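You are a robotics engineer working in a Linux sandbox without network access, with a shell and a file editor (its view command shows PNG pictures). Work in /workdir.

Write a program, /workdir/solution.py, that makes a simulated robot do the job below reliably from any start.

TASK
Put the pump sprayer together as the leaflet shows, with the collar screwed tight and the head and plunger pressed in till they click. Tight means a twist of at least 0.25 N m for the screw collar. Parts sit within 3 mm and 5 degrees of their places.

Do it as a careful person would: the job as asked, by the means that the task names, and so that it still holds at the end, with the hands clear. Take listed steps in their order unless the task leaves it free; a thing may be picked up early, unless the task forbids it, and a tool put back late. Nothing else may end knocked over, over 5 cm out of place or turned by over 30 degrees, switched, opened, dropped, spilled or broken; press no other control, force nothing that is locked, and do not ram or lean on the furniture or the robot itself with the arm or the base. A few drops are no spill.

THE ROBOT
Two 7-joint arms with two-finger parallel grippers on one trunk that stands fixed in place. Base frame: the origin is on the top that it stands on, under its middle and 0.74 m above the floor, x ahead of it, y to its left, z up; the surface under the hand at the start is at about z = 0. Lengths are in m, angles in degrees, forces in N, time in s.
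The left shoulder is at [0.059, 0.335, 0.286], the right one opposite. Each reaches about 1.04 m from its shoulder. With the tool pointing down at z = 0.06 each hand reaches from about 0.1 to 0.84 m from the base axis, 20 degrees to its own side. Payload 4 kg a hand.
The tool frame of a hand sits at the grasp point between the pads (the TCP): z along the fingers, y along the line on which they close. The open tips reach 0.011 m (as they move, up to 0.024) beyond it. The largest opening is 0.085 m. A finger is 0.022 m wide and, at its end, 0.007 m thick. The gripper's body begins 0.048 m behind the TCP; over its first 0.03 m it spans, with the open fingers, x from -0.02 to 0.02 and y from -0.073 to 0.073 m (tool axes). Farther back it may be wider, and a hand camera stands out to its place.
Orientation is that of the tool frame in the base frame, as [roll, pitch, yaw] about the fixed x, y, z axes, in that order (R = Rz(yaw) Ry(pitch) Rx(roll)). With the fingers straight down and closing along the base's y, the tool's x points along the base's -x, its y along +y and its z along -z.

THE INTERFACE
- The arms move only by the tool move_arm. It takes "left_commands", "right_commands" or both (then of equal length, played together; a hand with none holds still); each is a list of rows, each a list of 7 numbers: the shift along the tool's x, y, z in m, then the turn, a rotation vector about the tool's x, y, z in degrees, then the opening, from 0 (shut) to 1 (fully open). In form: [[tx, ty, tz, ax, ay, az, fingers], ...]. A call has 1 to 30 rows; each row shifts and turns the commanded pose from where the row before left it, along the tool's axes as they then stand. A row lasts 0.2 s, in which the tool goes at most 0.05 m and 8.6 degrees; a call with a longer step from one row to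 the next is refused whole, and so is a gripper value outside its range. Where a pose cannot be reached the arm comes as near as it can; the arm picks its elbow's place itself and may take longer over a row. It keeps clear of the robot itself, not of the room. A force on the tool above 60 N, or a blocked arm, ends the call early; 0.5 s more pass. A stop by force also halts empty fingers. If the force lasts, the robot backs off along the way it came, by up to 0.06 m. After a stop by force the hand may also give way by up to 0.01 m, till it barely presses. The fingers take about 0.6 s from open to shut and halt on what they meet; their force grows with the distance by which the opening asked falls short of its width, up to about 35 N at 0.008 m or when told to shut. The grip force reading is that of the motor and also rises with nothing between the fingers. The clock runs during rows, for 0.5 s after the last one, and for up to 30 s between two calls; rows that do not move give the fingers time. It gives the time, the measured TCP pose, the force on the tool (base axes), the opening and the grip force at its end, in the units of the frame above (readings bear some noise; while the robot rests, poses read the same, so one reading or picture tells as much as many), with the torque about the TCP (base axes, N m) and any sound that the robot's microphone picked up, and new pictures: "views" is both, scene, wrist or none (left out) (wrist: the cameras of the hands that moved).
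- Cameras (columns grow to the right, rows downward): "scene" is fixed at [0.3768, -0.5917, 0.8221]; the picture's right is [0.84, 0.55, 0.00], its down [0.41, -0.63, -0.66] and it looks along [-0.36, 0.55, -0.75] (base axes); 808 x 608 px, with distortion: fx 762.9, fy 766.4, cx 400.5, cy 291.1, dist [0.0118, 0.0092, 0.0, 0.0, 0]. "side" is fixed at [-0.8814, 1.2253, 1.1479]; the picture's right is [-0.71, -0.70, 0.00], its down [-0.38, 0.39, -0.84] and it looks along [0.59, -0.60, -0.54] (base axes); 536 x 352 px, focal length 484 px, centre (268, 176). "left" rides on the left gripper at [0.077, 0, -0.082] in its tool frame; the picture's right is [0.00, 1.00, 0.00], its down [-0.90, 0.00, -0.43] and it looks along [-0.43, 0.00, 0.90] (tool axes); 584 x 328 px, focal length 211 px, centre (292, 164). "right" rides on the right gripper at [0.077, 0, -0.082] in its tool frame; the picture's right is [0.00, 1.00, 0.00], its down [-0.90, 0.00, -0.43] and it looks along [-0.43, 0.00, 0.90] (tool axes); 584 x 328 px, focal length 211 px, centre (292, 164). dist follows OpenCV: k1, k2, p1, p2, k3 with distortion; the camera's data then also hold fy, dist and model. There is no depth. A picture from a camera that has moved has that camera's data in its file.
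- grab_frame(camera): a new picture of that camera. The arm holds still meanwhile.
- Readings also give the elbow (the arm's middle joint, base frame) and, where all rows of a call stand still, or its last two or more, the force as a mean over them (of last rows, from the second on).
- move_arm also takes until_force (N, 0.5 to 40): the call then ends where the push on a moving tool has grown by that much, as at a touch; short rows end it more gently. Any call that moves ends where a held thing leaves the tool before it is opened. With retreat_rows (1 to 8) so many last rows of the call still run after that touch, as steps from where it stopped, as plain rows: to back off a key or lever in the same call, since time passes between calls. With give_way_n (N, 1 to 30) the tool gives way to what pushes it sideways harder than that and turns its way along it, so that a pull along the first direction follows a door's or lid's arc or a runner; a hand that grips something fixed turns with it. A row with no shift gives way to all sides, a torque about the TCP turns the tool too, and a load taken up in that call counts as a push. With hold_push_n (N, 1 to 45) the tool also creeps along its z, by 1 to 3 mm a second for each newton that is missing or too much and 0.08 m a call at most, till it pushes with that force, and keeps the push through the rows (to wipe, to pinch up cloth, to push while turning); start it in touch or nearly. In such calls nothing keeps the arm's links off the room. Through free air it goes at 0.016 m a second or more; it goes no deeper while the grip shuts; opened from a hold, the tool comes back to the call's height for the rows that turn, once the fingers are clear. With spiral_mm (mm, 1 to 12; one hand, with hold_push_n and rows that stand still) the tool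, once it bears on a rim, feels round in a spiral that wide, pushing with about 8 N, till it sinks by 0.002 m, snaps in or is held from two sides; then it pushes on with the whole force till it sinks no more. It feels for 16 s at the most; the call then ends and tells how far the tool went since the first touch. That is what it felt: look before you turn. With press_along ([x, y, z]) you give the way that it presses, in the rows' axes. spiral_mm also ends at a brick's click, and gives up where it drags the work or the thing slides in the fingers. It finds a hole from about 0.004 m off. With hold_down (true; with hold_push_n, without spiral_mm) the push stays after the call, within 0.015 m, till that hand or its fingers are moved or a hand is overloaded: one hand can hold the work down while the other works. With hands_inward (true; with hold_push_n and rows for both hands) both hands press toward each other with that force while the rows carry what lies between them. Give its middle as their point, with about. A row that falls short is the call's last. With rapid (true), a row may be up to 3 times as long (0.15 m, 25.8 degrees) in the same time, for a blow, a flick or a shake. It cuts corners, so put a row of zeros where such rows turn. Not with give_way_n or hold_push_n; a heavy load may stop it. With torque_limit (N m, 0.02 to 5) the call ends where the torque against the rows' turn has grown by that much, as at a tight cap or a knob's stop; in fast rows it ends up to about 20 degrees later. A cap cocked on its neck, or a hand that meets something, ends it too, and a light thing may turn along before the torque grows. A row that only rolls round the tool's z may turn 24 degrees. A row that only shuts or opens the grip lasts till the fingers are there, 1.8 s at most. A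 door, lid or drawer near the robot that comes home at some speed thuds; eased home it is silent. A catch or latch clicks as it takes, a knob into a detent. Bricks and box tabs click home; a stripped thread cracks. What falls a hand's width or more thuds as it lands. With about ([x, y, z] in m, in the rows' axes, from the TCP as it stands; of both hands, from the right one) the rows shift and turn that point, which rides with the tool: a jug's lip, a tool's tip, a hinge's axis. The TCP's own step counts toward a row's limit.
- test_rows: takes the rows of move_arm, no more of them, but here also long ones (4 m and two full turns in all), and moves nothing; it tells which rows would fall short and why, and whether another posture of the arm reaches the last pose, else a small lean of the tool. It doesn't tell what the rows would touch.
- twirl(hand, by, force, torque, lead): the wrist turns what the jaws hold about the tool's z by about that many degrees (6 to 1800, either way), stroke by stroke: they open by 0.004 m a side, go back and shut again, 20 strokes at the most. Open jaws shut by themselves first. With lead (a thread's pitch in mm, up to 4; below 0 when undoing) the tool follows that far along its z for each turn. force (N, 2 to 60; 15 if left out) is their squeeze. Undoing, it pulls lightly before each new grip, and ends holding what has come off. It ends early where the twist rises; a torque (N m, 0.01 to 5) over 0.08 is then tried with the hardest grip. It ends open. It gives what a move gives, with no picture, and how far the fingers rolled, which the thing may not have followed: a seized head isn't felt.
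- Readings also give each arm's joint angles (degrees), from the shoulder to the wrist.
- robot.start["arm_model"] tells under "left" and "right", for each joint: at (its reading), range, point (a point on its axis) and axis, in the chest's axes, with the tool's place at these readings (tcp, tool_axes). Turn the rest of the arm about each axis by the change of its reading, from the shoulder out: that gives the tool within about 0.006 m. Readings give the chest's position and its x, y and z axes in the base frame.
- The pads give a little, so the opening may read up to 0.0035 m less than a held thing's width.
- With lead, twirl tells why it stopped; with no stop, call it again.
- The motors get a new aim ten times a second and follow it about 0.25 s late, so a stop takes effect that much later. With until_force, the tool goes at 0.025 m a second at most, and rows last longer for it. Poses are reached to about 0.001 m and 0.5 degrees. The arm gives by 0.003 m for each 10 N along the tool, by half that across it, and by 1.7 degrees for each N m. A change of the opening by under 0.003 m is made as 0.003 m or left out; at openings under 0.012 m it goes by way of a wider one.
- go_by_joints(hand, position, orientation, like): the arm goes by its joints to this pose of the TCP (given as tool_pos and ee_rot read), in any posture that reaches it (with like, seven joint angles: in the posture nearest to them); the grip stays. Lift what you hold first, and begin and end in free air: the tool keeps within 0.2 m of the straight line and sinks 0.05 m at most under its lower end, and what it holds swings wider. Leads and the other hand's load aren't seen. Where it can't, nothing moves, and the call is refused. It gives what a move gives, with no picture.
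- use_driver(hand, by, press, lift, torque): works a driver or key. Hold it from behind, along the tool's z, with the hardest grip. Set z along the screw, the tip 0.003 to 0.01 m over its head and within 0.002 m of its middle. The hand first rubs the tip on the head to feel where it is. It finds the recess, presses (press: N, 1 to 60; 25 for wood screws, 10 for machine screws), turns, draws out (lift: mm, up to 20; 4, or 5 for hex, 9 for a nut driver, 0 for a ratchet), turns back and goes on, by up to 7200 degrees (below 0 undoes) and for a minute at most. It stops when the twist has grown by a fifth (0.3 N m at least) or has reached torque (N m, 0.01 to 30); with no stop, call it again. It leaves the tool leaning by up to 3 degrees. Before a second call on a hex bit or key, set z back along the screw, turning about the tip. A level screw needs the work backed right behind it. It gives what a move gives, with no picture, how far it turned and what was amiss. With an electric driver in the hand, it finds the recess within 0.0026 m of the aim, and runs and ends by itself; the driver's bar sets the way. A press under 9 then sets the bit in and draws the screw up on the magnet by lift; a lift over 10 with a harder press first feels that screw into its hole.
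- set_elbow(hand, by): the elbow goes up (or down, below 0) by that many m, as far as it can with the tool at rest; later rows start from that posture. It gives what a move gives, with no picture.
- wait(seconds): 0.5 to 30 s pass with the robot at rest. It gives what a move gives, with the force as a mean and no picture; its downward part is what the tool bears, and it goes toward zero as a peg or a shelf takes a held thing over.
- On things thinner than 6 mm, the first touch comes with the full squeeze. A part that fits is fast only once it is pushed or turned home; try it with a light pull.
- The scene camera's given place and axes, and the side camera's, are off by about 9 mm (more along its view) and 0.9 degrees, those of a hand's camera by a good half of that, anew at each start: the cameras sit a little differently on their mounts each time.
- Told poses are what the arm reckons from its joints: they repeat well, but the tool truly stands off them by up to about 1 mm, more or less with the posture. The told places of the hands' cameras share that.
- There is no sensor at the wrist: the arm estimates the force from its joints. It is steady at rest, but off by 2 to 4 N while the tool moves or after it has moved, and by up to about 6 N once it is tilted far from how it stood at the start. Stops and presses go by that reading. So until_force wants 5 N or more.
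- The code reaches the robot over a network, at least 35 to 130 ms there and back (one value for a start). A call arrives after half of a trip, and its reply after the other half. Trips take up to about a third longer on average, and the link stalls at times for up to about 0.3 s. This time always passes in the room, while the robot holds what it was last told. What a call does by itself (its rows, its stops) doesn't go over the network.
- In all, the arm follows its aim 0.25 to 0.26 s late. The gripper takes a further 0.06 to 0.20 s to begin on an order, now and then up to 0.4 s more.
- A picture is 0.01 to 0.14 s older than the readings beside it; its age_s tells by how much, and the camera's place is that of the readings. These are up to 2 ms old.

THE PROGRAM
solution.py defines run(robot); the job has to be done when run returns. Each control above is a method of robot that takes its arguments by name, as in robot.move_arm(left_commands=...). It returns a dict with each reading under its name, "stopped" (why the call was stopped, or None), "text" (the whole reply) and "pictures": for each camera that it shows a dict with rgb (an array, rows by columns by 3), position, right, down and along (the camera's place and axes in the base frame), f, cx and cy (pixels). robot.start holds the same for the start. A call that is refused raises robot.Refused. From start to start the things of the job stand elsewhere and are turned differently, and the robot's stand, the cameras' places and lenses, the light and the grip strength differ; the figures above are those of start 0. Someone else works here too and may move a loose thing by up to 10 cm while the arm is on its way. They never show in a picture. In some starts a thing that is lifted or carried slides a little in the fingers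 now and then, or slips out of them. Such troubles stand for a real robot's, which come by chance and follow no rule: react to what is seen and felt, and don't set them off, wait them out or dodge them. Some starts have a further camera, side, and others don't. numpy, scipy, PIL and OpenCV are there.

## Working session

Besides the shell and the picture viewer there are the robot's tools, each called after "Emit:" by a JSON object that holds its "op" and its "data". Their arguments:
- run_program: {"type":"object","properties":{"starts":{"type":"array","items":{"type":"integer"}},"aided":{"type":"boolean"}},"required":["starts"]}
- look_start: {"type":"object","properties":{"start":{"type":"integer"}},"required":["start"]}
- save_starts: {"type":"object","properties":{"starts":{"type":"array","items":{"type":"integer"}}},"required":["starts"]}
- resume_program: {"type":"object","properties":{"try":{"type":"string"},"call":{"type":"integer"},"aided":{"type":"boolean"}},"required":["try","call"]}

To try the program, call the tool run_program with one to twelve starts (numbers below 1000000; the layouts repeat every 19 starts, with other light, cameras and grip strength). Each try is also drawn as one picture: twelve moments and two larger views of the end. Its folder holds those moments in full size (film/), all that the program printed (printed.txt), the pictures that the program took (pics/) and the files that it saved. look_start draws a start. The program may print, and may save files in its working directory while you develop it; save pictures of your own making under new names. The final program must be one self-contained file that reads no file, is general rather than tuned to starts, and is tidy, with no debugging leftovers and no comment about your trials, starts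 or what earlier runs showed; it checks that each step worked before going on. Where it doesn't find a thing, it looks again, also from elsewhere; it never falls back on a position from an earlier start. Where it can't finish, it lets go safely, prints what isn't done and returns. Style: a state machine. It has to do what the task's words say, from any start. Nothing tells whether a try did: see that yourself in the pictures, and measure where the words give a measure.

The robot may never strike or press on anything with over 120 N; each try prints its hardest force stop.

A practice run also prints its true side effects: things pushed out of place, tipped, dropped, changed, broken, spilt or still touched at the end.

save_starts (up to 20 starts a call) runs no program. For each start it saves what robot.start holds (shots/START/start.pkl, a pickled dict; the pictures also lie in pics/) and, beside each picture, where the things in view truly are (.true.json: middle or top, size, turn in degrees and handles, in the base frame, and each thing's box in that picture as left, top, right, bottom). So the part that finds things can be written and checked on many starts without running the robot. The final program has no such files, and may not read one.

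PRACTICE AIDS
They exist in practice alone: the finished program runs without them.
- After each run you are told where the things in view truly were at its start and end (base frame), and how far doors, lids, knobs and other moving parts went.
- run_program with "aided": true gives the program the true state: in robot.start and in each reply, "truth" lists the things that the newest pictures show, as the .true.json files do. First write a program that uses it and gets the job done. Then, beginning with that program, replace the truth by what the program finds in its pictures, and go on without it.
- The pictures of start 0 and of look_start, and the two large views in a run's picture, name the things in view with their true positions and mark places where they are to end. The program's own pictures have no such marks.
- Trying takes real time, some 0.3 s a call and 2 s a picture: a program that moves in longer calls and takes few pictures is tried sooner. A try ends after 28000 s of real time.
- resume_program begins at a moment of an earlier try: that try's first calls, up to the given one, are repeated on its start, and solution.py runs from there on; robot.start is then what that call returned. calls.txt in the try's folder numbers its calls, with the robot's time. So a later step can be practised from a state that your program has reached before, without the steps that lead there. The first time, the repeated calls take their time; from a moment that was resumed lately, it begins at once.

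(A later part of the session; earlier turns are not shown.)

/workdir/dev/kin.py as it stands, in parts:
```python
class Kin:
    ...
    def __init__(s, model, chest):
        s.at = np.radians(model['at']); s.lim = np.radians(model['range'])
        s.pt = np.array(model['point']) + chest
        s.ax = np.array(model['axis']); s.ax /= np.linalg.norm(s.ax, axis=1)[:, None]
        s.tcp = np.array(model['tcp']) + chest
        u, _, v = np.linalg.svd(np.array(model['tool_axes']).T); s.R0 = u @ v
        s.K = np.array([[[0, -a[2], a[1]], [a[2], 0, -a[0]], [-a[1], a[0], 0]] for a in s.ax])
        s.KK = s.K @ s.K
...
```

View /workdir/v/a.png

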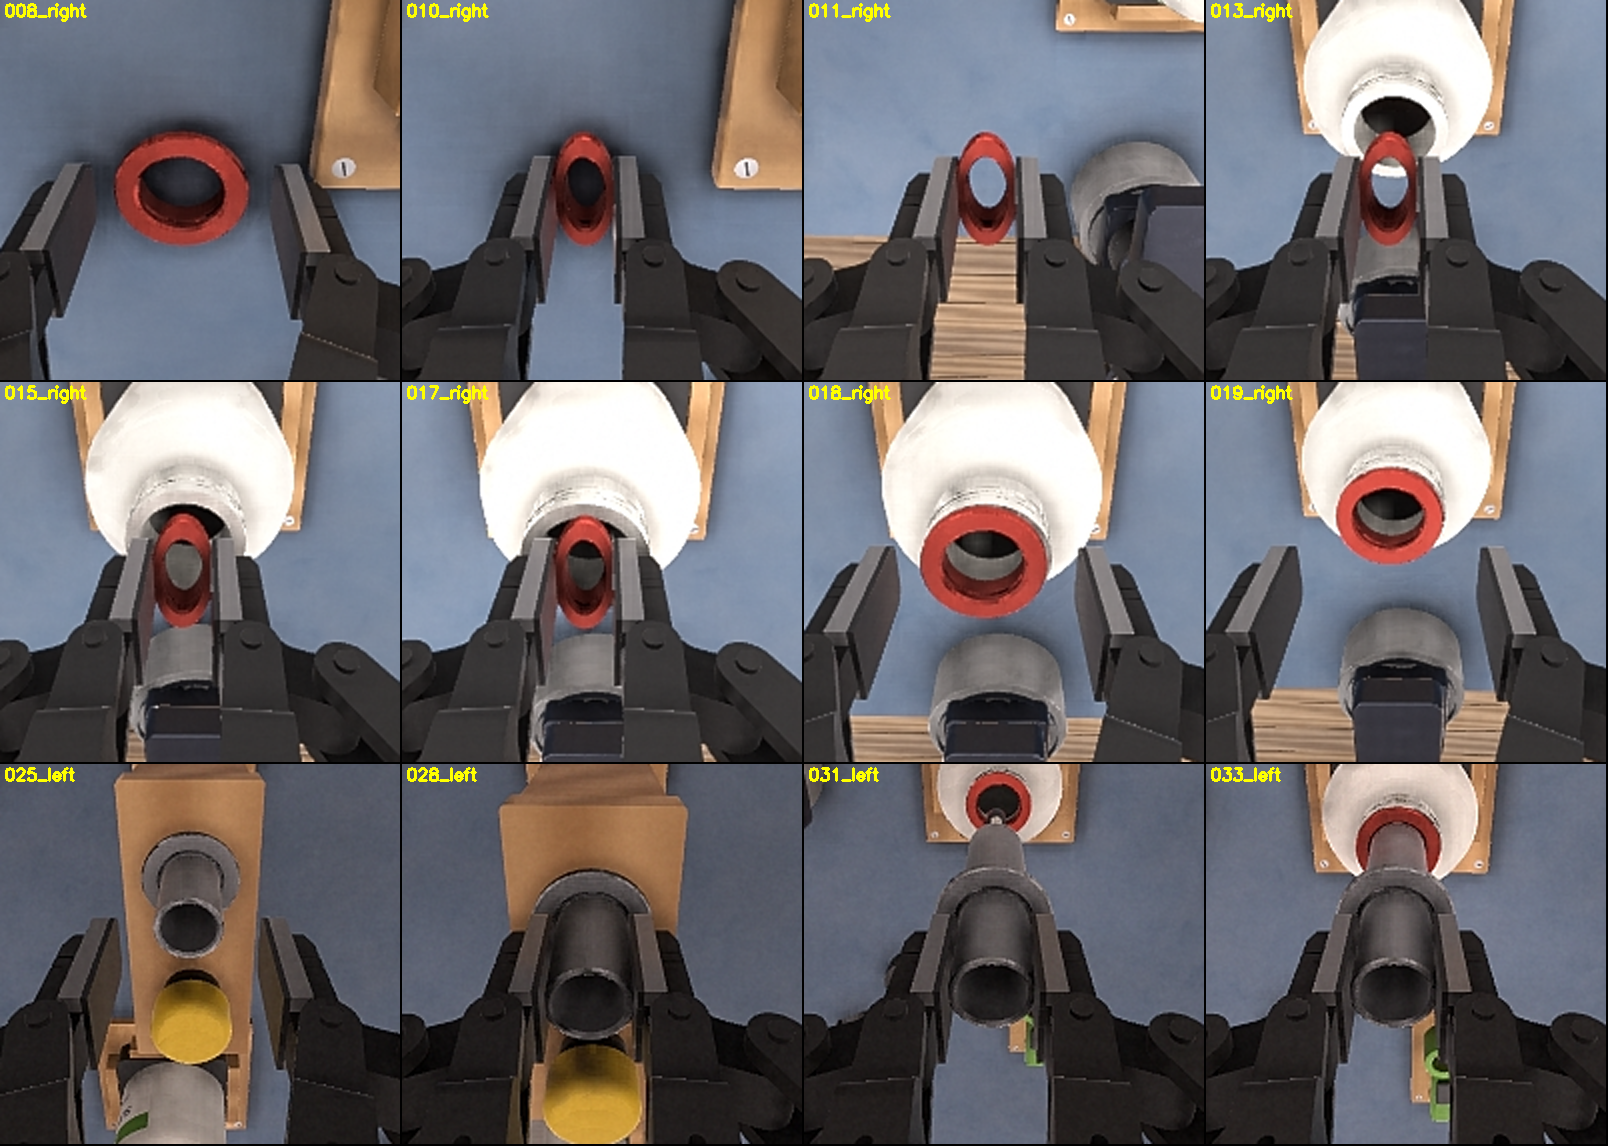

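```bash
mkdir -p /workdir/dev/p && cd /workdir/dev/p && cat > 10_geometry.py <<'E'
"""Assembles the pump sprayer: seal, barrel, screw collar, head and plunger, in the leaflet's order.

Lengths are in metres, angles in degrees and poses are 4 x 4 matrices in the base frame.
A part's frame sits in the middle of its top face, with z up along its axis.
"""
import itertools
import math
from dataclasses import dataclass

import cv2
import numpy as np
from scipy.optimize import least_squares
from scipy.spatial.transform import Rotation


class Setback(Exception):
    """A step did not work out; the state machine decides what to try next."""


# ---------------------------------------------------------------- geometry

UP = np.array([0.0, 0.0, 1.0])


def frame(position=(0, 0, 0), axes=None):
    pose = np.eye(4)
    pose[:3, 3] = position
    if axes is not None:
        pose[:3, :3] = axes
    return pose


def shift(x=0.0, y=0.0, z=0.0):
    return frame((x, y, z))


def turn(axis, degrees):
    return frame(axes=Rotation.from_euler(axis, degrees, degrees=True).as_matrix())


def raised(pose, height):
    return shift(z=height) @ pose


def pointing_down(position, heading, lean=0.0):
    """A tool pose with the fingers down and the camera standing out toward the heading."""
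    return frame(position) @ turn("z", heading) @ turn("x", 180) @ turn("y", lean)


def moved(pose, points):
    return np.asarray(points) @ pose[:3, :3].T + pose[:3, 3]


def bearing(vector):
    return math.degrees(math.atan2(vector[1], vector[0]))


def wrapped(angle, period=360.0):
    return (angle + period / 2) % period - period / 2


def unit(vectors):
    return vectors / np.linalg.norm(vectors, axis=-1, keepdims=True)


def tilt(pose):
    return math.degrees(math.acos(np.clip(pose[2, 2], -1, 1)))


def gap(a, b):
    """The level distance between two poses."""
    return float(np.linalg.norm(a[:2, 3] - b[:2, 3]))


class Solids:
    """Boxes with rounded edges; a rod is such a box without width."""

    def __init__(self):
        self.poses, self.halves, self.radii = [], [], []

    def box(self, pose, low, high, radius=0.0):
        low, high = np.array(low, float), np.array(high, float)
        self.poses.append(pose @ frame((low + high) / 2))
        self.halves.append((high - low) / 2)
        self.radii.append(radius)

    def rod(self, start, end, radius):
        along = np.subtract(end, start)
        axes = Rotation.align_vectors([along], [UP])[0].as_matrix()
        self.box(frame(start, axes), (0, 0, 0), (0, 0, np.linalg.norm(along)), radius)

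    def distance(self, points):
        poses = np.array(self.poses)
        local = (points[None] - poses[:, None, :3, 3]) @ poses[:, :3, :3]
        beyond = np.abs(local) - np.array(self.halves)[:, None]
        each = np.linalg.norm(np.maximum(beyond, 0), axis=2) + np.minimum(beyond.max(2), 0)
        return (each - np.array(self.radii)[:, None]).min(0)


class Chain:
    """The kinematics of one arm, from the robot's own description (joint angles in radians)."""

    def __init__(self, model, chest):
        self.rest = np.radians(model["at"])
        self.limits = np.radians(model["range"])
        self.points = moved(chest, model["point"])
        self.axes = unit(np.array(model["axis"])) @ chest[:3, :3].T
        tool_axes = Rotation.from_matrix(np.array(model["tool_axes"]).T).as_matrix()
        self.tool = chest @ frame(model["tcp"], tool_axes)
        self.cross = np.cross(np.eye(3)[None], self.axes[:, None])
        self.shoulder = self.points[1]

    def forward(self, joints):
        """The tool's pose, and a point on each joint's axis with that axis."""
        angles = (joints - self.rest)[:, None, None]
        turns = np.eye(3) + np.sin(angles) * self.cross + (1 - np.cos(angles)) * self.cross @ self.cross
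        spin, offset = np.eye(3), np.zeros(3)
        points, axes = np.empty((7, 3)), np.empty((7, 3))
        for i in range(7):
            points[i], axes[i] = spin @ self.points[i] + offset, spin @ self.axes[i]
            spin = spin @ turns[i]
            offset = points[i] - spin @ self.points[i]
        return frame(offset, spin) @ self.tool, points, axes

    def solve(self, goal, seed):
        """Joint angles for a pose, with the upper arm's roll as in the seed; None if out of reach."""
        joints = np.array(seed, float)
        for _ in range(50):
            pose, points, axes = self.forward(joints)
            twist = cv2.Rodrigues(goal[:3, :3] @ pose[:3, :3].T)[0].ravel()
            error = np.r_[goal[:3, 3] - pose[:3, 3], 0.3 * twist, 0.1 * (seed[2] - joints[2])]
            if np.abs(error).max() < 2e-4:
                joints = wrapped(joints, 2 * np.pi)
                spare = np.minimum(joints - self.limits[:, 0], self.limits[:, 1] - joints)
                straight = joints[3] < math.radians(15)
                return None if straight or spare.min() < math.radians(3) else joints
            slope = np.vstack([np.cross(axes, pose[:3, 3] - points).T, 0.3 * axes.T, 0.1 * np.eye(7)[2]])
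            step = np.linalg.solve(slope.T @ slope + 1e-5 * np.eye(7), slope.T @ error)
            joints += step * min(1.0, 0.4 / np.abs(step).max())
        return None

    def posture(self, goal):
        """The plain elbow-up posture for a pose, or None."""
        wrist = moved(goal, (0, 0, -WRIST_TO_TOOL))
        swing = math.radians(bearing(wrist - self.shoulder)) * np.sign(self.axes[0, 2])
        seed = np.array([swing, 0.4, 0.0, 1.6, 0.0, 1.1, 0.0])
        seed[6] = math.radians(wrapped(bearing(self.forward(seed)[0][:3, 0]) - bearing(goal[:3, 0])))
        return self.solve(goal, seed)


# ---------------------------------------------------------------- the hand's shape

WRIST_TO_TOOL = 0.309
FULL_OPENING = 0.085


def fingertip(width):
    """How far the fingertips reach beyond the tool point at this opening."""
    return math.sqrt(0.057 ** 2 - (width / 2 - 0.005) ** 2) - 0.0326


def finger_balls(width):
    """The fingers as rows of x, y, z and radius in the tool frame."""
    return np.array([(x, side * (width / 2 + 0.006), fingertip(width) - back, 0.0075)
                     for side in (-1, 1) for x in (-0.005, 0.005) for back in (0.0075, 0.019, 0.031)])


def hand_balls(width):
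    """The rest of the hand: linkage, palm, wrist and camera."""
    balls = [(0, 0, -back, 0.042) for back in (0.115, 0.145, 0.175, 0.205, 0.24, 0.275)]
    balls += [(0.083, 0, -0.094, 0.023), (0.055, 0, -0.112, 0.016)]
    balls += [(-0.044, 0, -0.09, 0.022), (-0.044, 0, -0.11, 0.022)]
    for side in (-1, 1):
        balls += [(0, side * (width / 2 + 0.02), fingertip(width) - 0.05, 0.018),
                  (0, side * 0.053, -0.055, 0.02), (0, side * 0.053, -0.078, 0.02),
                  (0, side * 0.015, -0.072, 0.028), (0.06, side * 0.028, -0.153, 0.026)]
    return np.array(balls)


def link_balls(points):
    """The upper arm and the forearm, given the points on the joints' axes."""
    shoulder, elbow, wrist = points[1], points[3], points[5]
    balls = [(*(shoulder + (elbow - shoulder) * s), 0.05) for s in np.linspace(0.3, 0.9, 5)]
    balls += [(*(elbow + (wrist - elbow) * s), 0.048) for s in np.linspace(0.2, 0.8, 4)]
    return np.array(balls + [(*elbow, 0.07), (*wrist, 0.06)])


def placed(pose, balls):
    return np.c_[moved(pose, balls[:, :3]), balls[:, 3]]


def clearance(solids, balls):
    return float((solids.distance(balls[:, :3]) - balls[:, 3]).min())

E
cat > /tmp/a.py <<'E'
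exec(open('/workdir/dev/p/10_geometry.py').read())
import pickle,time
st=pickle.load(open('/workdir/shots/10/start.pkl','rb'))
chest=frame(st['chest position'],np.array(st['chest axes']).T)
for h in('left','right'):
    c=Chain(st['arm_model'][h],chest);print(c.axes[0],c.shoulder)
    print(c.forward(np.radians(st[h+'_joint angles']))[0][:3,3],st[h+'_tool_pos'])
    t=time.time()
    for hd in range(0,360,45):
        q=c.posture(pointing_down((0.21,0,0.3),hd,10));print(hd,None if q is None else np.degrees(q).round(0))
    print(time.time()-t)
print([round(fingertip(w),4) for w in(0,0.024,0.04,0.052,0.085)])
E
python3 /tmp/a.py
```

```text
[ 0.  0. -1.] [0.0568 0.3344 0.2858]
[0.46991973 0.27420493 0.36890589] [0.4695, 0.2742, 0.3688]
0 [ 74.   6.   0. 102.  10.  69. -77.]
45 [  73.   12.   -0.   96.    9.   78. -120.]
90 [  68.   15.   -0.   91.    4.   83. -159.]
135 [ 63.  15.   0.  91.  -3.  83. 163.]
180 [ 58.  12.   0.  95.  -9.  78. 124.]
225 [ 57.   7.  -0. 102. -10.  70.  81.]
270 [ 61.   2.   0. 107.  -5.  62.  31.]
315 [ 69.   2.   0. 107.   5.  62. -26.]
0.006468057632446289
[0. 0. 1.] [ 0.062  -0.3349  0.2858]
[ 0.36613884 -0.08628349  0.3798497 ] [0.366, -0.0863, 0.3798]
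0 [ 73.   6.   0. 102.  10.  69. -77.]
45 [ 69.   2.  -0. 107.   5.  62. -26.]
90 [ 61.   2.   0. 107.  -5.  62.  31.]
135 [ 57.   7.  -0. 102. -10.  70.  81.]
180 [ 58.  12.   0.  95.  -9.  78. 124.]
225 [ 63.  15.   0.  91.  -3.  83. 163.]
270 [  68.   15.   -0.   91.    4.   83. -159.]
315 [  73.   12.    0.   96.    9.   78. -120.]
0.009687423706054688
[0.0242, 0.024, 0.0224, 0.0204, 0.0103]
```

```bash
cd /workdir/dev/p && cat > 20_arm.py <<'E'

# ---------------------------------------------------------------- moving the arms

class Link:
    """The robot's controls and its latest readings."""

    def __init__(self, robot):
        self.robot = robot
        self.readings = robot.start

    def call(self, control, **arguments):
        try:
            reply = getattr(self.robot, control)(**arguments)
        except self.robot.Refused as refusal:
            raise Setback(f"{control} was refused: {refusal}") from refusal
        if "left_tool_pos" in reply:
            self.readings = reply
        return reply


class Arm:
    """One arm with its gripper: readings and plain moves."""

    def __init__(self, link, side):
        start = link.readings
        self.link, self.side = link, side
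        self.chain = Chain(start["arm_model"][side], frame(start["chest position"], np.array(start["chest axes"]).T))
        self.opening = FULL_OPENING
        outward = np.sign(self.chain.shoulder[1])
        self.rest = pointing_down((0.3, 0.6 * outward, 0.38), 45 * outward)

    def reading(self, name):
        return self.link.readings[f"{self.side}_{name}"]

    @property
    def pose(self):
        return frame(self.reading("tool_pos"), Rotation.from_euler("xyz", self.reading("ee_rot"), degrees=True).as_matrix())

    @property
    def joints(self):
        return np.radians(self.reading("joint angles"))

    @property
    def width(self):
        return self.reading("gripper_width")

    def rows(self, start, goal, step=0.04):
        way = goal[:3, 3] - start[:3, 3]
        spin = Rotation.from_matrix(start[:3, :3].T @ goal[:3, :3]).as_rotvec()
        count = max(1, math.ceil(np.linalg.norm(way) / step), math.ceil(math.degrees(np.linalg.norm(spin)) / 8))
        axes = [start[:3, :3] @ Rotation.from_rotvec(spin * i / count).as_matrix() for i in range(count)]
        return [[*(a.T @ way / count), *np.degrees(spin / count)] for a in axes]

    def commands(self, rows):
        fingers = min(1.0, self.opening / FULL_OPENING)
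        return {f"{self.side}_commands": [[*map(float, row), fingers] for row in rows]}

    def move(self, rows, **options):
        for first in range(0, len(rows), 30):
            reply = self.link.call("move_arm", **self.commands(rows[first:first + 30]), **options)
            if any("out of reach" in key for key in reply):
                raise Setback(f"the {self.side} arm fell short")
            if reply["stopped"]:
                break
        return reply

    def line(self, goal, step=0.04, **options):
        return self.move(self.rows(self.pose, goal, step), **options)

    def pause(self, rows=1, **options):
        return self.move([[0] * 6] * rows, **options)

    def set_opening(self, width):
        self.opening = width
        return self.pause(2)

    def can_follow(self, poses):
        poses = [self.pose, *poses]
        rows = [row for a, b in zip(poses, poses[1:]) for row in self.rows(a, b)]
        return not any("fall short" in key for key in self.link.call("test_rows", **self.commands(rows[:30])))

    def swing(self, goal, joints):
        angles = Rotation.from_matrix(goal[:3, :3]).as_euler("xyz", degrees=True)
        return self.link.call("go_by_joints", hand=self.side, position=goal[:3, 3].tolist(),
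                              orientation=angles.tolist(), like=np.degrees(joints).tolist())


def robot_solids(arm, other_joints_points):
    """The mast, the other arm and this arm's own column."""
    solids = Solids()
    solids.rod((0, 0, 0), (0, 0, 0.03), 0.047)
    solids.box(frame(), (-0.09, -0.03, 0.05), (0.065, 0.03, 0.1))
    solids.rod((0.01, 0, 0.1), (-0.46, 0, 1.0), 0.02)
    for shoulder in (arm.chain.shoulder, other_joints_points[1]):
        solids.rod(shoulder * (1, 1, 0), shoulder, 0.05)
    for joint in (1, 3):
        solids.rod(other_joints_points[joint], other_joints_points[joint + 2], 0.06)
    return solids

E
cat > /workdir/dev/e7.py <<'E'
import pickle,re
def run(robot):
    link=Link(robot);L=Arm(link,'left');R=Arm(link,'right');out=[]
    for a in(L,R): a.line(frame(a.pose[:3,3]*(1,1,0)+(0,0,0.4),a.pose[:3,:3]))
    rng=np.random.default_rng(int(robot.start['left_tool_pos'][0]*1e4))
    for a,o in((L,R),(R,L)):
        o.swing(o.rest,o.chain.posture(o.rest));sg=np.sign(a.chain.shoulder[1])
        g=pointing_down((0.25,-0.05*sg,0.3),-60*sg);a.swing(g,a.chain.posture(g));a.set_opening(0.06)
        for i in range(70):
            tgt=np.array([0,0,0.]) if i%2 else o.chain.shoulder*(1,1,0)
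            ang=rng.uniform(-110,40)*sg if i%2 else rng.uniform(0,120)*sg
            d=np.array([math.cos(math.radians(ang)),math.sin(math.radians(ang)),0]);z=rng.choice([0.03,0.03,0.1,0.17,0.25])
            hd=-70*sg+rng.uniform(-140,140);lean=rng.choice([0,0,0,-20,20])
            s=pointing_down(tgt+d*0.2+(0,0,z),hd,lean);e=pointing_down(tgt+d*0.05+(0,0,z),hd,lean)
            mid=pointing_down((0.22,-0.12*sg,z),hd,lean)
            p=a.pose;h0=bearing(p[:3,0])
            rows=[[0,0,0,0,0,-(hd-(-60*sg))]]
            p1=p@turn('z',-(hd+60*sg))
            rows+=a.rows(p1,mid,9)[:0]
            def one(u,v): return [*(u[:3,:3].T@(v[:3,3]-u[:3,3])),*np.degrees(Rotation.from_matrix(u[:3,:3].T@v[:3,:3]).as_rotvec())]
            rows+=[one(p1,mid),one(mid,s)]+a.rows(s,e,0.006001)
            r=link.call('test_rows',**a.commands(rows))
            out.append((a.side,s,e,len(rows),o.joints,r['text']))
    pickle.dump((robot.start,out),open('probe.pkl','wb'))
    for x in out[:4]:print(x[-1])
E
cd /workdir && cat dev/p/10_geometry.py dev/p/20_arm.py dev/e7.py > solution.py
```

```text
(no output)
```

Emit:
{"op": "run_program", "data": {"starts": [10,5], "aided": true}}

```text
start 10: the program ran to its end; ended at 40 s after 148 calls; force stops 0; side effects: none; picture: runs/010_start10/film.png
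truly, at the start (base frame, m): neck seal middle [0.139, 0.11, 0.006], turned -58.0 degrees; pump barrel middle [0.23, 0.27, 0.092], turned -90.0 degrees; screw collar middle [0.11, -0.227, 0.011], turned -52.0 degrees; sprayer head middle [0.25, -0.248, 0.025], turned -90.0 degrees; pump plunger middle [0.23, 0.21, 0.099], turned -90.0 degrees; sprayer leaflet middle [0.531, 0.068, 0.133], turned -90.0 degrees; sprayer bottle middle [0.21, 0.0, 0.069], turned -90.0 degrees; glass polish tub middle [0.58, 0.52, 0.045], turned -72.0 degrees
truly, at the end (base frame, m): neck seal middle [0.139, 0.11, 0.006], turned -58.0 degrees; pump barrel middle [0.23, 0.27, 0.092], turned -90.0 degrees; screw collar middle [0.11, -0.227, 0.011], turned -52.0 degrees; sprayer head middle [0.25, -0.248, 0.025], turned -90.0 degrees; pump plunger middle [0.23, 0.21, 0.099], turned -90.0 degrees; sprayer bottle middle [0.21, 0.0, 0.069], turned -90.0 degrees; sprayer leaflet middle [0.531, 0.068, 0.133], turned -90.0 degrees; glass polish tub middle [0.58, 0.52, 0.045], turned -72.0 degrees
left hand would fall short: row 16, 17, 18, 19, 20, 21, 22, 23, 24, 25, 26, 27, 28 (row 16: the arm would meet the robot's body; short by 0.004 m and 0.0 degrees; no clear posture reaches the last pose from here)
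left hand would fall short: row 22, 23, 24, 25, 26, 27, 28 (row 22: the arm would meet the robot's body; short by 0.003 m and 0.0 degrees; no clear posture reaches the last pose from here)
left hand would fall short: row 14, 15, 16, 17, 18, 19, 20, 21, 22, 23, 24, 25, 26, 27, 28 (row 14: the arm would meet the other arm; short by 0.005 m and 0.0 degrees; no clear posture reaches the last pose from here)
left hand would fall short: row 3, 4, 5, 6, 7, 8, 9, 10, 11, 12, 13, 14, 15, 16 (row 3: the arm would meet the other arm; short by 0.079 m and 0.0 degrees; another posture of the arm reaches the last pose)

start 5: the program ran to its end; ended at 38 s after 148 calls; force stops 0; side effects: none; picture: runs/010_start5/film.png
truly, at the start (base frame, m): neck seal middle [0.032, 0.084, 0.006], turned -73.0 degrees; pump barrel middle [0.23, 0.27, 0.092], turned -90.0 degrees; screw collar middle [0.072, -0.177, 0.011], turned -78.0 degrees; sprayer head middle [0.25, -0.248, 0.025], turned -90.0 degrees; pump plunger middle [0.23, 0.21, 0.099], turned -90.0 degrees; sprayer leaflet middle [0.443, 0.076, 0.133], turned -91.0 degrees; sprayer bottle middle [0.21, 0.0, 0.069], turned -90.0 degrees
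truly, at the end (base frame, m): neck seal middle [0.032, 0.084, 0.006], turned -73.0 degrees; pump barrel middle [0.23, 0.27, 0.092], turned -90.0 degrees; screw collar middle [0.072, -0.177, 0.011], turned -78.0 degrees; sprayer head middle [0.25, -0.248, 0.025], turned -90.0 degrees; pump plunger middle [0.23, 0.21, 0.099], turned -90.0 degrees; sprayer bottle middle [0.21, 0.0, 0.069], turned -90.0 degrees; sprayer leaflet middle [0.443, 0.076, 0.133], turned -91.0 degrees; glass polish tub middle [0.58, 0.52, 0.045], turned -72.0 degrees
left hand would fall short: row 18, 19, 20, 21, 22, 23, 24, 25, 26, 27, 28 (row 18: the arm would meet the robot's body; short by 0.004 m and 0.0 degrees; no clear posture reaches the last pose from here)
left hand would fall short: row 27, 28 (row 27: the arm would meet the robot's body; short by 0.004 m and 0.0 degrees; no clear posture reaches the last pose from here; it does with the tool turned by [-13.0, 8.0, 0.0] degrees about the base axes)
left hand would fall short: row 13, 14, 15, 16, 17, 18, 19, 20, 21, 22, 23, 24, 25, 26, 27, 28 (row 13: the arm would meet the other arm; short by 0.006 m and 0.0 degrees; no clear posture reaches the last pose from here)
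every row is in reach
```

```bash
cd /workdir && cat > /tmp/a.py <<'E'
exec(open('/workdir/dev/p/10_geometry.py').read());exec(open('/workdir/dev/p/20_arm.py').read())
import pickle,re
np.set_printoptions(precision=3,suppress=True,linewidth=200)
res=[]
for run in('010_start10','010_start5'):
    st,out=pickle.load(open(f'runs/{run}/probe.pkl','rb'))
    class R_: start=st
    link=Link(R_);A={h:Arm(link,h) for h in('left','right')}
    for side,s,e,n,oj,txt in out:
        m=re.search(r'row (\d+): ([^;]*); short by ([\d.]+)',txt)
        if not m or int(m[1])<=4: continue
        a=A[side];o=A['left' if side=='right' else 'right']
        k=int(m[1])-3;d=e[:3,3]-s[:3,3];p=frame(s[:3,3]+d*(k/25)-unit(d)*float(m[3]),s[:3,:3])
        so=robot_solids(a,o.chain.forward(oj)[1]);q=a.chain.posture(p)
        B=np.r_[placed(p,finger_balls(0.06)),placed(p,hand_balls(0.06))]
        if q is not None:B=np.r_[B,link_balls(a.chain.forward(q)[1])]
        c=so.distance(B[:,:3])-B[:,3];i=c.argmin()
        res.append((m[2][-10:],c[i],side,p[:3,3],np.linalg.inv(p)[:3]@np.r_[B[i,:3],1],B[i,:3]))
for kind in set(r[0] for r in res):
    X=sorted([r for r in res if r[0]==kind],key=lambda r:-r[1]);print(kind,len(X),np.percentile([r[1] for r in X],[0,10,25,50,75,90,100]))
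    for r in X[:12]+X[-3:]:print('  %.3f'%r[1],*r[2:])
E
python3 /tmp/a.py
```

```text
 other arm 70 [-0.057 -0.022 -0.013 -0.001  0.005  0.008  0.022]
  0.022 left [ 0.203 -0.295  0.03 ] [ 0.     0.    -0.275] [ 0.17  -0.383  0.288]
  0.012 left [ 0.125 -0.261  0.17 ] [ 0.     0.05  -0.031] [ 0.133 -0.311  0.199]
  0.012 left [ 0.066 -0.203  0.17 ] [ 0.06  -0.028 -0.153] [ 0.017 -0.248  0.323]
  0.011 left [ 0.047 -0.21   0.17 ] [-0.     0.053 -0.078] [ 0.077 -0.253  0.248]
  0.011 left [ 0.094 -0.204  0.17 ] [ 0.     0.053 -0.078] [ 0.072 -0.252  0.248]
  0.011 left [ 0.082 -0.213  0.25 ] [-0.     0.053 -0.055] [ 0.107 -0.259  0.305]
  0.010 right [0.083 0.221 0.25 ] [-0.    -0.053 -0.055] [0.113 0.265 0.305]
  0.007 left [ 0.159 -0.239  0.25 ] [ 0.     0.053 -0.078] [ 0.127 -0.282  0.328]
  0.007 left [ 0.15  -0.258  0.1  ] [ 0.083  0.    -0.094] [ 0.106 -0.271  0.217]
  0.007 left [ 0.17  -0.287  0.1  ] [ 0.083 -0.    -0.094] [ 0.124 -0.292  0.217]
  0.007 right [0.173 0.305 0.1  ] [ 0.083  0.    -0.094] [0.127 0.298 0.217]
  0.007 right [0.158 0.248 0.25 ] [ 0.    -0.053 -0.078] [0.136 0.296 0.328]
  -0.039 right [0.135 0.185 0.25 ] [ 0.   -0.   -0.31] [0.075 0.273 0.541]
  -0.043 left [ 0.133 -0.26   0.25 ] [ 0.06   0.028 -0.153] [ 0.097 -0.315  0.403]
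  -0.057 right [0.127 0.321 0.25 ] [ 0.083 -0.    -0.094] [0.082 0.323 0.367]
bot's body 157 [-0.032 -0.022 -0.012 -0.     0.005  0.008  0.029]
  0.029 left [ 0.064 -0.112  0.1  ] [-0.106 -0.308 -0.352] [0.052 0.266 0.395]
  0.026 right [0.079 0.044 0.25 ] [ 0.083 -0.    -0.094] [-0.031  0.033  0.31 ]
  0.019 right [0.031 0.117 0.1  ] [ 0.   -0.   -0.31] [-0.064  0.071  0.391]
  0.018 left [ 0.005 -0.063  0.25 ] [-0.     0.05  -0.031] [-0.039 -0.038  0.281]
  0.015 left [0.068 0.013 0.17 ] [ 0.083  0.    -0.094] [-0.015  0.022  0.264]
  0.012 right [0.003 0.071 0.17 ] [ 0.    -0.05  -0.031] [0.008 0.021 0.201]
  0.011 right [0.033 0.053 0.17 ] [ 0.083  0.    -0.094] [-0.05   0.049  0.264]
  0.010 left [ 0.177 -0.331  0.03 ] [ 0.     0.05  -0.031] [ 0.13  -0.309  0.059]
  0.010 left [ 0.055 -0.021  0.17 ] [ 0.     0.05  -0.031] [0.011 0.002 0.201]
  0.010 left [ 0.18  -0.282  0.03 ] [-0.     0.053 -0.055] [ 0.133 -0.314  0.082]
  0.009 right [0.135 0.247 0.03 ] [ 0.    -0.05  -0.031] [0.124 0.297 0.059]
  0.009 left [ 0.118 -0.221  0.03 ] [-0.     0.053 -0.055] [ 0.107 -0.273  0.085]
  -0.030 left [0.091 0.019 0.03 ] [-0.     0.015 -0.072] [0.062 0.016 0.098]
  -0.032 right [0.072 0.069 0.03 ] [ 0.    -0.053 -0.055] [0.053 0.016 0.082]
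  -0.032 left [ 0.109 -0.021  0.03 ] [-0.     0.053 -0.055] [ 0.053 -0.018  0.082]
```

```bash
cd /workdir && cat >> /tmp/a.py <<'E'
print('fit')
D=[]
for run in('010_start10','010_start5'):
    st,out=pickle.load(open(f'runs/{run}/probe.pkl','rb'))
    class R_: start=st
    link=Link(R_);A={h:Arm(link,h) for h in('left','right')}
    for side,s,e,n,oj,txt in out:
        m=re.search(r'row (\d+): ([^;]*); short by ([\d.]+)',txt)
        if not m or int(m[1])<=4 or 'body' not in m[2] or abs(e[1,3])>0.1 or e[2,3]<0.15: continue
        a=A[side];k=int(m[1])-3;d=e[:3,3]-s[:3,3];p=frame(s[:3,3]+d*(k/25)-unit(d)*float(m[3]),s[:3,:3]);q=a.chain.posture(p)
        B=np.r_[placed(p,finger_balls(0.06)),placed(p,hand_balls(0.06))]
        if q is not None:B=np.r_[B,link_balls(a.chain.forward(q)[1])[-1:]]
        D.append(B)
def f(x):
    so=Solids();so.rod((x[0],0,0.1),(x[1],0,1.0),x[2]);return np.array([clearance(so,B) for B in D])
r=least_squares(f,[0.01,-0.4,0.02],loss='soft_l1',f_scale=0.003);print(r.x,np.sort(f(r.x)))
E
python3 /tmp/a.py | sed -n '/fit/,$p'
```

```text
fit
[ 0.005 -0.27   0.016] [-0.004 -0.003 -0.002 -0.002 -0.002 -0.001 -0.001 -0.001 -0.    -0.    -0.     0.     0.     0.001  0.002  0.002  0.002  0.002  0.004  0.004]
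```

```bash
cd /workdir/dev/p && python3 - <<'E'
s=open('20_arm.py').read()
s=s[:s.index('def robot_solids')].rstrip()+'\n\n'
open('20_arm.py','w').write(s)
E
cat > 15_parts.py <<'E'

# ---------------------------------------------------------------- the parts

@dataclass(frozen=True)
class Part:
    name: str
    width: float        # across the place where the fingers take it
    hold: float         # how far that place lies below the top face
    bite: float         # how far the fingertips reach past it
    squeeze: float      # the opening asked for while it is held
    balls: tuple        # its shape, as rows of x, y, z and radius
    stored: float       # the height of the top face where it waits
    lift: float         # how far it has to rise to come free
    gates: tuple        # heights of the top face over the neck at which an edge has to find a hole
    seat: float         # the height of the top face over the neck when it is in place
    push: float = 0.0   # the force that makes it click home, if it is a push fit
    headings: tuple = tuple(range(0, 360, 15))


SEAL = Part("seal", width=0.040, hold=0.002, bite=0.0045, squeeze=0.033, stored=0.012, lift=0.04,
            gates=(0.012,), seat=0.004, balls=((0, 0, -0.012, 0.02),))
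BARREL = Part("barrel", width=0.024, hold=0.016, bite=0.012, squeeze=0.0, stored=0.170, lift=0.135,
              gates=(0.160, 0.106), seat=0.044,
              balls=((0, 0, -0.012, 0.013), (0, 0, -0.038, 0.02), (0, 0, -0.065, 0.013), (0, 0, -0.09, 0.013),
                     (0, 0, -0.12, 0.008), (0, 0, -0.148, 0.008)))
COLLAR = Part("collar", width=0.052, hold=0.009, bite=0.008, squeeze=0.0, stored=0.022, lift=0.04,
              gates=(0.066, 0.047, 0.030), seat=0.021, balls=((0, 0, -0.018, 0.028),))
HEAD = Part("head", width=0.038, hold=0.012, bite=0.011, squeeze=0.0, stored=0.040, lift=0.05,
            gates=(0.075,), seat=0.044, push=30.0, headings=(0, 180),
            balls=((0, 0, -0.018, 0.021), (-0.035, 0, -0.013, 0.014), (-0.06, 0, -0.013, 0.014),
                   (-0.083, 0, -0.013, 0.014), (0.035, 0, -0.013, 0.01), (0.06, 0, -0.013, 0.01),
                   (0.086, 0, -0.013, 0.01)))
PLUNGER = Part("plunger", width=0.034, hold=0.009, bite=0.009, squeeze=0.0, stored=0.158, lift=0.11,
               gates=(0.162,), seat=0.072, push=25.0,
               balls=((0, 0, -0.016, 0.018), (0, 0, -0.05, 0.011), (0, 0, -0.08, 0.011), (0, 0, -0.108, 0.011)))
STEPS = (SEAL, BARREL, COLLAR, HEAD, PLUNGER)

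NECK_HEIGHT = 0.129
COLLAR_TIGHT = 0.012    # the collar's top over the neck once it is screwed down
THREAD_PITCH = 3.0      # mm
TIGHTENING = 0.4        # N m


def grasp_on(part, heading, lean):
    """The tool's pose in the part's frame."""
    depth = part.hold - 0.005 * abs(math.sin(math.radians(lean)))
    return pointing_down((0, 0, -depth), heading, lean) @ shift(z=part.bite - fingertip(part.width))

E
cat > 30_plan.py <<'E'

# ---------------------------------------------------------------- planning

class Table:
    """Where things are, as far as they have been seen."""

    def __init__(self):
        self.parts = {}
        self.bottle = self.rack = self.board = self.leaflet = None

    def solids(self, without=None):
        solids = Solids()
        solids.box(frame(), (-1, -1, -0.1), (1, 1, 0))
        solids.box(frame(), (0.68, -1, 0), (1, 1, 1))
        if self.bottle is not None:
            solids.box(self.bottle, (-0.07, -0.07, -NECK_HEIGHT), (0.07, 0.07, -0.12))
            solids.box(self.bottle, (-0.056, -0.056, -NECK_HEIGHT), (0.056, 0.056, -0.1))
            solids.box(self.bottle, (0, 0, -0.1), (0, 0, -0.057), 0.046)
            solids.box(self.bottle, (0, 0, -0.03), (0, 0, -0.018), 0.02)
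        if self.rack is not None:
            solids.box(self.rack, (-0.046, -0.033, 0), (0.102, 0.033, 0.13))
        if self.board is not None:
            solids.box(self.board, (-0.093, -0.03, 0), (0.034, 0.03, 0.009))
        if self.leaflet is not None:
            solids.box(self.leaflet @ turn("y", 30), (0, -0.22, 0), (0.1, 0.22, 0.32))
        for part, pose in self.parts.items():
            if part is not without:
                for *centre, radius in part.balls:
                    solids.box(pose, centre, centre, radius)
        return solids


class Space:
    """The room that one arm has to move in."""

    def __init__(self, arm, other_arm, other_joints, table, without=None):
        self.arm = arm
        self.things = table.solids(without)
        self.things.box(frame(), (-0.09, -0.03, 0), (0.067, 0.03, 0.102))
        self.body = Solids()
        self.body.rod((0, 0, 0), (0, 0, 0.03), 0.047)
        self.body.rod((0.005, 0, 0.1), (-0.27, 0, 1.0), 0.018)
        for each in (arm, other_arm):
            self.body.rod(each.chain.shoulder * (1, 1, 0), each.chain.shoulder, 0.05)
        points = other_arm.chain.forward(other_joints)[1]
        for joint in (1, 3):
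            self.body.rod(points[joint], points[joint + 2], 0.055)

    def spare(self, pose, width, joints=None, load=None):
        """The least room left, beyond the safety margins, with the tool at this pose."""
        fingers, hand = placed(pose, finger_balls(width)), placed(pose, hand_balls(width))
        if joints is not None:
            hand = np.r_[hand, link_balls(self.arm.chain.forward(joints)[1])]
        if load is not None:
            hand = np.r_[hand, placed(pose, load)]
        on_top = fingers + (0, 0, 0.01, 0)
        return min(clearance(self.things, on_top) - 0.003, clearance(self.things, hand) - 0.008,
                   clearance(self.body, np.r_[fingers, hand]) - 0.013)

    def reach(self, pose, width, rise):
        """The postures at a pose and straight above it, with the least room on the way; None if out of reach."""
        postures = [self.arm.chain.posture(pose)]
        poses = [raised(pose, height) for height in np.linspace(0, rise, 4)]
        for each in poses[1:]:
            if postures[-1] is not None:
                postures.append(self.arm.chain.solve(each, postures[-1]))
        if postures[-1] is None:
            return None
        return postures, min(self.spare(each, width, joints) for each, joints in zip(poses, postures))

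    def free_between(self, start, end, width, load):
        steps = max(2, math.ceil(math.degrees(np.abs(end - start)[:6].max()) / 2.5),
                    math.ceil(math.degrees(abs(end[6] - start[6])) / 10))
        return all(self.spare(self.arm.chain.forward(joints)[0], width, joints, load) > 0.012
                   for joints in np.linspace(start, end, steps))


def strain(postures):
    """A cost for postures close to the limits of the elbow and the wrist."""
    angles = np.degrees(postures)
    return (max(0, angles[:, 3].max() - 137) / 8 + max(0, 50 - angles[:, 3].min()) / 20
            + max(0, np.abs(angles[:, 6]).max() - 120) / 100)


def crowding(spare):
    return math.inf if spare < 0 else 100 * max(0.0, 0.012 - spare)


def travel(space, goal, load=None):
    """Takes the tool to a pose in free air, rising first and coming down last as far as needed."""
    arm, heights = space.arm, (0.0, 0.04, 0.08, 0.13, 0.18, 0.24, 0.3)
    here = arm.pose
    starts = {h: arm.chain.solve(raised(here, h), arm.joints) if h else arm.joints for h in heights}
    ends = {h: arm.chain.posture(raised(goal, h)) for h in heights}
    for rise, drop in sorted(itertools.product(heights, heights), key=sum):
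        start, end = starts[rise], ends[drop]
        if start is not None and end is not None and space.free_between(start, end, arm.width, load):
            break
    else:
        raise Setback(f"the {arm.side} arm has no free way")
    if rise:
        check_free(arm.line(raised(here, rise)))
    check_free(arm.swing(raised(goal, drop), end))
    if drop:
        check_free(arm.line(goal, step=0.03))


def check_free(reply):
    if reply["stopped"]:
        raise Setback(f"a move was cut short: {reply['stopped']}")
    return reply


LOOK_HEIGHT = 0.06


def opening_for(part):
    return part.width + 0.022


def best_placing(space, part, grasp, target, wrist):
    """How to turn a held part about the bottle's axis, as (cost, turned target); None if there is no way."""
    options = []
    for spin in range(0, 360, 20) if part is not HEAD else (0,):
        turned = target @ turn("z", spin)
        way = space.reach(raised(turned, part.seat) @ grasp, opening_for(part),
                          max(part.gates[0] - part.seat + 0.02, LOOK_HEIGHT))
        if way:
            postures, spare = way
            options.append((strain(postures) + crowding(spare) + abs(postures[-1][6] - wrist) / 10, turned))
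    best = min(options, key=lambda option: option[0], default=None)
    return best if best and best[0] < math.inf else None


def grasps(spaces, part, place, target, busy_arm):
    """Ways to take a part and bring it to the bottle, as (space, grasp), the easiest first."""
    options = []
    for space, heading, lean in itertools.product(spaces, part.headings, (0, 10, -10, 20, -20, 30, -30)):
        grasp = grasp_on(part, heading, lean)
        if space.spare(place @ grasp, opening_for(part)) < 0:
            continue
        way = space.reach(place @ grasp, opening_for(part), max(part.lift, LOOK_HEIGHT))
        if way:
            postures, spare = way
            cost = strain(postures) + crowding(spare) + abs(lean) / 10 + 0.2 * (lean < 0)
            cost += 0.5 * (space.arm is not busy_arm) + abs(postures[0][6]) / 20
            options.append((cost, space, grasp, postures[-1][6]))
    for cost, space, grasp, wrist in sorted(options, key=lambda option: option[0]):
        if cost < math.inf and best_placing(space, part, grasp, target, wrist):
            yield space, grasp

E
cat > /workdir/dev/truth.py <<'E'
NAMES={'seal':'neck seal','barrel':'pump barrel','collar':'screw collar','head':'sprayer head','plunger':'pump plunger','bottle':'sprayer bottle','leaflet':'sprayer leaflet'}
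def true_pose(t,name):
    c=np.array(t['centre']);top=t['foot_top_z'][1]
    if name=='leaflet': return frame(c*(1,1,0))@turn('z',t['yaw']+90)@shift(x=-0.094)
    p=frame((c[0],c[1],top))
    if name in('head','bottle'): p=p@turn('z',t['yaw']+180)
    if name=='head': p=p@shift(x=-0.002)
    return p
def true_table(things):
    T=Table();g={t['name']:t for t in things}
    for p in STEPS:
        if NAMES[p.name] in g:T.parts[p]=true_pose(g[NAMES[p.name]],p.name)
    T.bottle=true_pose(g[NAMES['bottle']],'bottle');T.leaflet=true_pose(g[NAMES['leaflet']],'leaflet')
    a,b=T.parts[PLUNGER][:3,3],T.parts[BARREL][:3,3];T.rack=frame(a*(1,1,0))@turn('z',bearing(b-a));T.board=raised(T.parts[HEAD],-0.04)
    return T
E
cat > /tmp/a.py <<'E'
import glob,pickle,json,time
for f in['p/10_geometry','p/15_parts','p/20_arm','p/30_plan','truth']:exec(open(f'/workdir/dev/{f}.py').read())
for s in range(19):
    st=pickle.load(open(f'/workdir/shots/{s}/start.pkl','rb'))
    th={t['name']:t for f in glob.glob(f'/workdir/shots/{s}/pics/*.true.json') for t in json.load(open(f))['things']}
    miss=[n for n in NAMES.values() if n not in th]
    if miss: print(s,'missing',miss)
    try:T=true_table(th.values())
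    except KeyError: continue
    class R_: start=st
    link=Link(R_);A=[Arm(link,h) for h in('left','right')];busy=A[1];o=f'{s:2d}';t0=time.time()
    for p in STEPS:
        if p not in T.parts: continue
        sp=[Space(a,b,b.chain.posture(b.rest),T,p) for a,b in(A,A[::-1])]
        g=next(grasps(sp,p,T.parts[p],T.bottle,busy),None)
        if g is None:o+=f' | {p.name} NONE';continue
        P=T.parts[p]@g[1];w=g[0].reach(P,opening_for(p),max(p.lift,.06));busy=g[0].arm
        o+=f' | {p.name[:3]} {busy.side[0]} h{bearing(P[:3,0]):4.0f} l{math.degrees(math.asin(P[2,0])):3.0f} sp{w[1]*1e3:3.0f} q4 {np.degrees(w[0][0][3]):3.0f}'
        T.parts[p]=raised(T.bottle,p.seat)
    print(o,'%.1fs'%(time.time()-t0))
E
python3 /tmp/a.py
```

```text
 0 | sea r h-135 l-10 sp  4 q4  90 | bar r h -60 l-20 sp 15 q4  70 | col l h  45 l-10 sp 16 q4  93 | hea l h -90 l  0 sp 17 q4  84 | plu r h  15 l  0 sp 14 q4  63 2.2s
 1 | sea r h  45 l  0 sp 12 q4  91 | bar r h  75 l  0 sp 17 q4  56 | col l h  15 l-10 sp 10 q4  78 | hea l h -90 l  0 sp 17 q4  68 | plu l h -30 l  0 sp 13 q4 138 4.6s
 2 | sea r h 180 l  0 sp 12 q4  90 | bar r h  75 l  0 sp 16 q4  56 | col l h -75 l  0 sp 14 q4 101 | hea l h -90 l  0 sp 15 q4  68 | plu l h -30 l  0 sp 13 q4 138 6.7s
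 3 | seal NONE | bar r h  75 l  0 sp 16 q4  56 | col l h -75 l  0 sp 16 q4 102 | hea l h -90 l  0 sp 17 q4  68 | plu l h -30 l  0 sp 12 q4 138 5.7s
 4 | sea r h -15 l 10 sp  4 q4  97 | bar r h  75 l  0 sp 16 q4  56 | col l h-120 l  0 sp 14 q4 107 | hea l h -90 l  0 sp 17 q4  68 | plu l h -30 l  0 sp 13 q4 138 3.7s
 5 | sea r h  60 l-10 sp 10 q4 103 | bar r h  75 l  0 sp 16 q4  56 | col l h -30 l  0 sp 17 q4  94 | hea l h -90 l  0 sp 18 q4  68 | plu l h -30 l  0 sp 12 q4 138 3.8s
 6 | sea r h  90 l  0 sp  1 q4 116 | bar r h  75 l  0 sp 16 q4  56 | col l h -90 l  0 sp 17 q4  99 | hea l h -90 l  0 sp 17 q4  68 | plu l h -30 l  0 sp 13 q4 138 4.0s
 7 | seal NONE | bar r h  75 l  0 sp 17 q4  56 | col l h-120 l  0 sp 11 q4 107 | hea l h -90 l  0 sp  9 q4  68 | plu l h -30 l  0 sp 14 q4 138 3.3s
 8 | sea r h -75 l-30 sp 15 q4 112 | bar r h  75 l  0 sp 15 q4  56 | col l h  30 l  0 sp 13 q4  89 | hea l h -90 l  0 sp 12 q4  68 | plu l h -30 l  0 sp 13 q4 138 4.0s
 9 | sea r h 180 l-20 sp 12 q4 104 | bar r h  75 l  0 sp 11 q4  82 | col l h-135 l  0 sp 14 q4  94 | hea l h -90 l 10 sp 17 q4  55 | plu l h -45 l  0 sp 13 q4 128 3.8s
10 | sea r h  90 l  0 sp 16 q4 106 | bar r h  75 l  0 sp 16 q4  56 | col l h  30 l-10 sp 14 q4  87 | hea l h -90 l  0 sp 17 q4  68 | plu l h -30 l  0 sp 12 q4 138 3.5s
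11 | sea r h-150 l-30 sp 13 q4 113 | bar r h  75 l  0 sp 16 q4  56 | col l h -75 l  0 sp 13 q4 108 | hea l h -90 l  0 sp 13 q4  68 | plu l h -30 l  0 sp 13 q4 138 3.5s
12 | sea r h 120 l  0 sp 13 q4 107 | bar r h  75 l  0 sp 16 q4  56 | col l h -60 l  0 sp  7 q4 109 | hea l h -90 l  0 sp 18 q4  68 | plu l h -30 l  0 sp 12 q4 138 3.7s
13 | sea r h 135 l  0 sp 16 q4  97 | bar r h  75 l  0 sp 16 q4  56 | col l h -60 l  0 sp 10 q4  91 | hea l h -90 l  0 sp 10 q4  68 | plu l h -30 l  0 sp 14 q4 138 4.1s
14 | sea r h  60 l 20 sp  5 q4 103 | bar r h  75 l  0 sp 15 q4  56 | col l h -90 l  0 sp 16 q4 100 | hea l h -90 l  0 sp 17 q4  68 | plu l h -30 l  0 sp 12 q4 138 3.8s
15 | sea r h 165 l  0 sp  1 q4 109 | bar r h  75 l  0 sp 16 q4  70 | col l h -90 l  0 sp 17 q4 103 | hea l h -90 l  0 sp 18 q4  52 | plu l h -45 l  0 sp 13 q4 134 3.9s
16 | sea r h-150 l-10 sp 10 q4  90 | bar r h  75 l  0 sp 15 q4  56 | col l h-150 l  0 sp 11 q4  90 | hea l h -90 l  0 sp  9 q4  68 | plu l h -30 l  0 sp 14 q4 138 4.2s
17 | sea r h-135 l-10 sp  8 q4 100 | bar r h  75 l  0 sp 17 q4  56 | col l h -75 l  0 sp 10 q4  95 | hea l h -90 l  0 sp  9 q4  68 | plu l h -30 l  0 sp 14 q4 138 4.1s
18 | sea r h-150 l  0 sp 14 q4  89 | bar r h  75 l  0 sp 16 q4  56 | col l h -75 l  0 sp 16 q4  97 | hea l h -90 l  0 sp 16 q4  68 | plu l h -30 l  0 sp 13 q4 138 6.0s
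```

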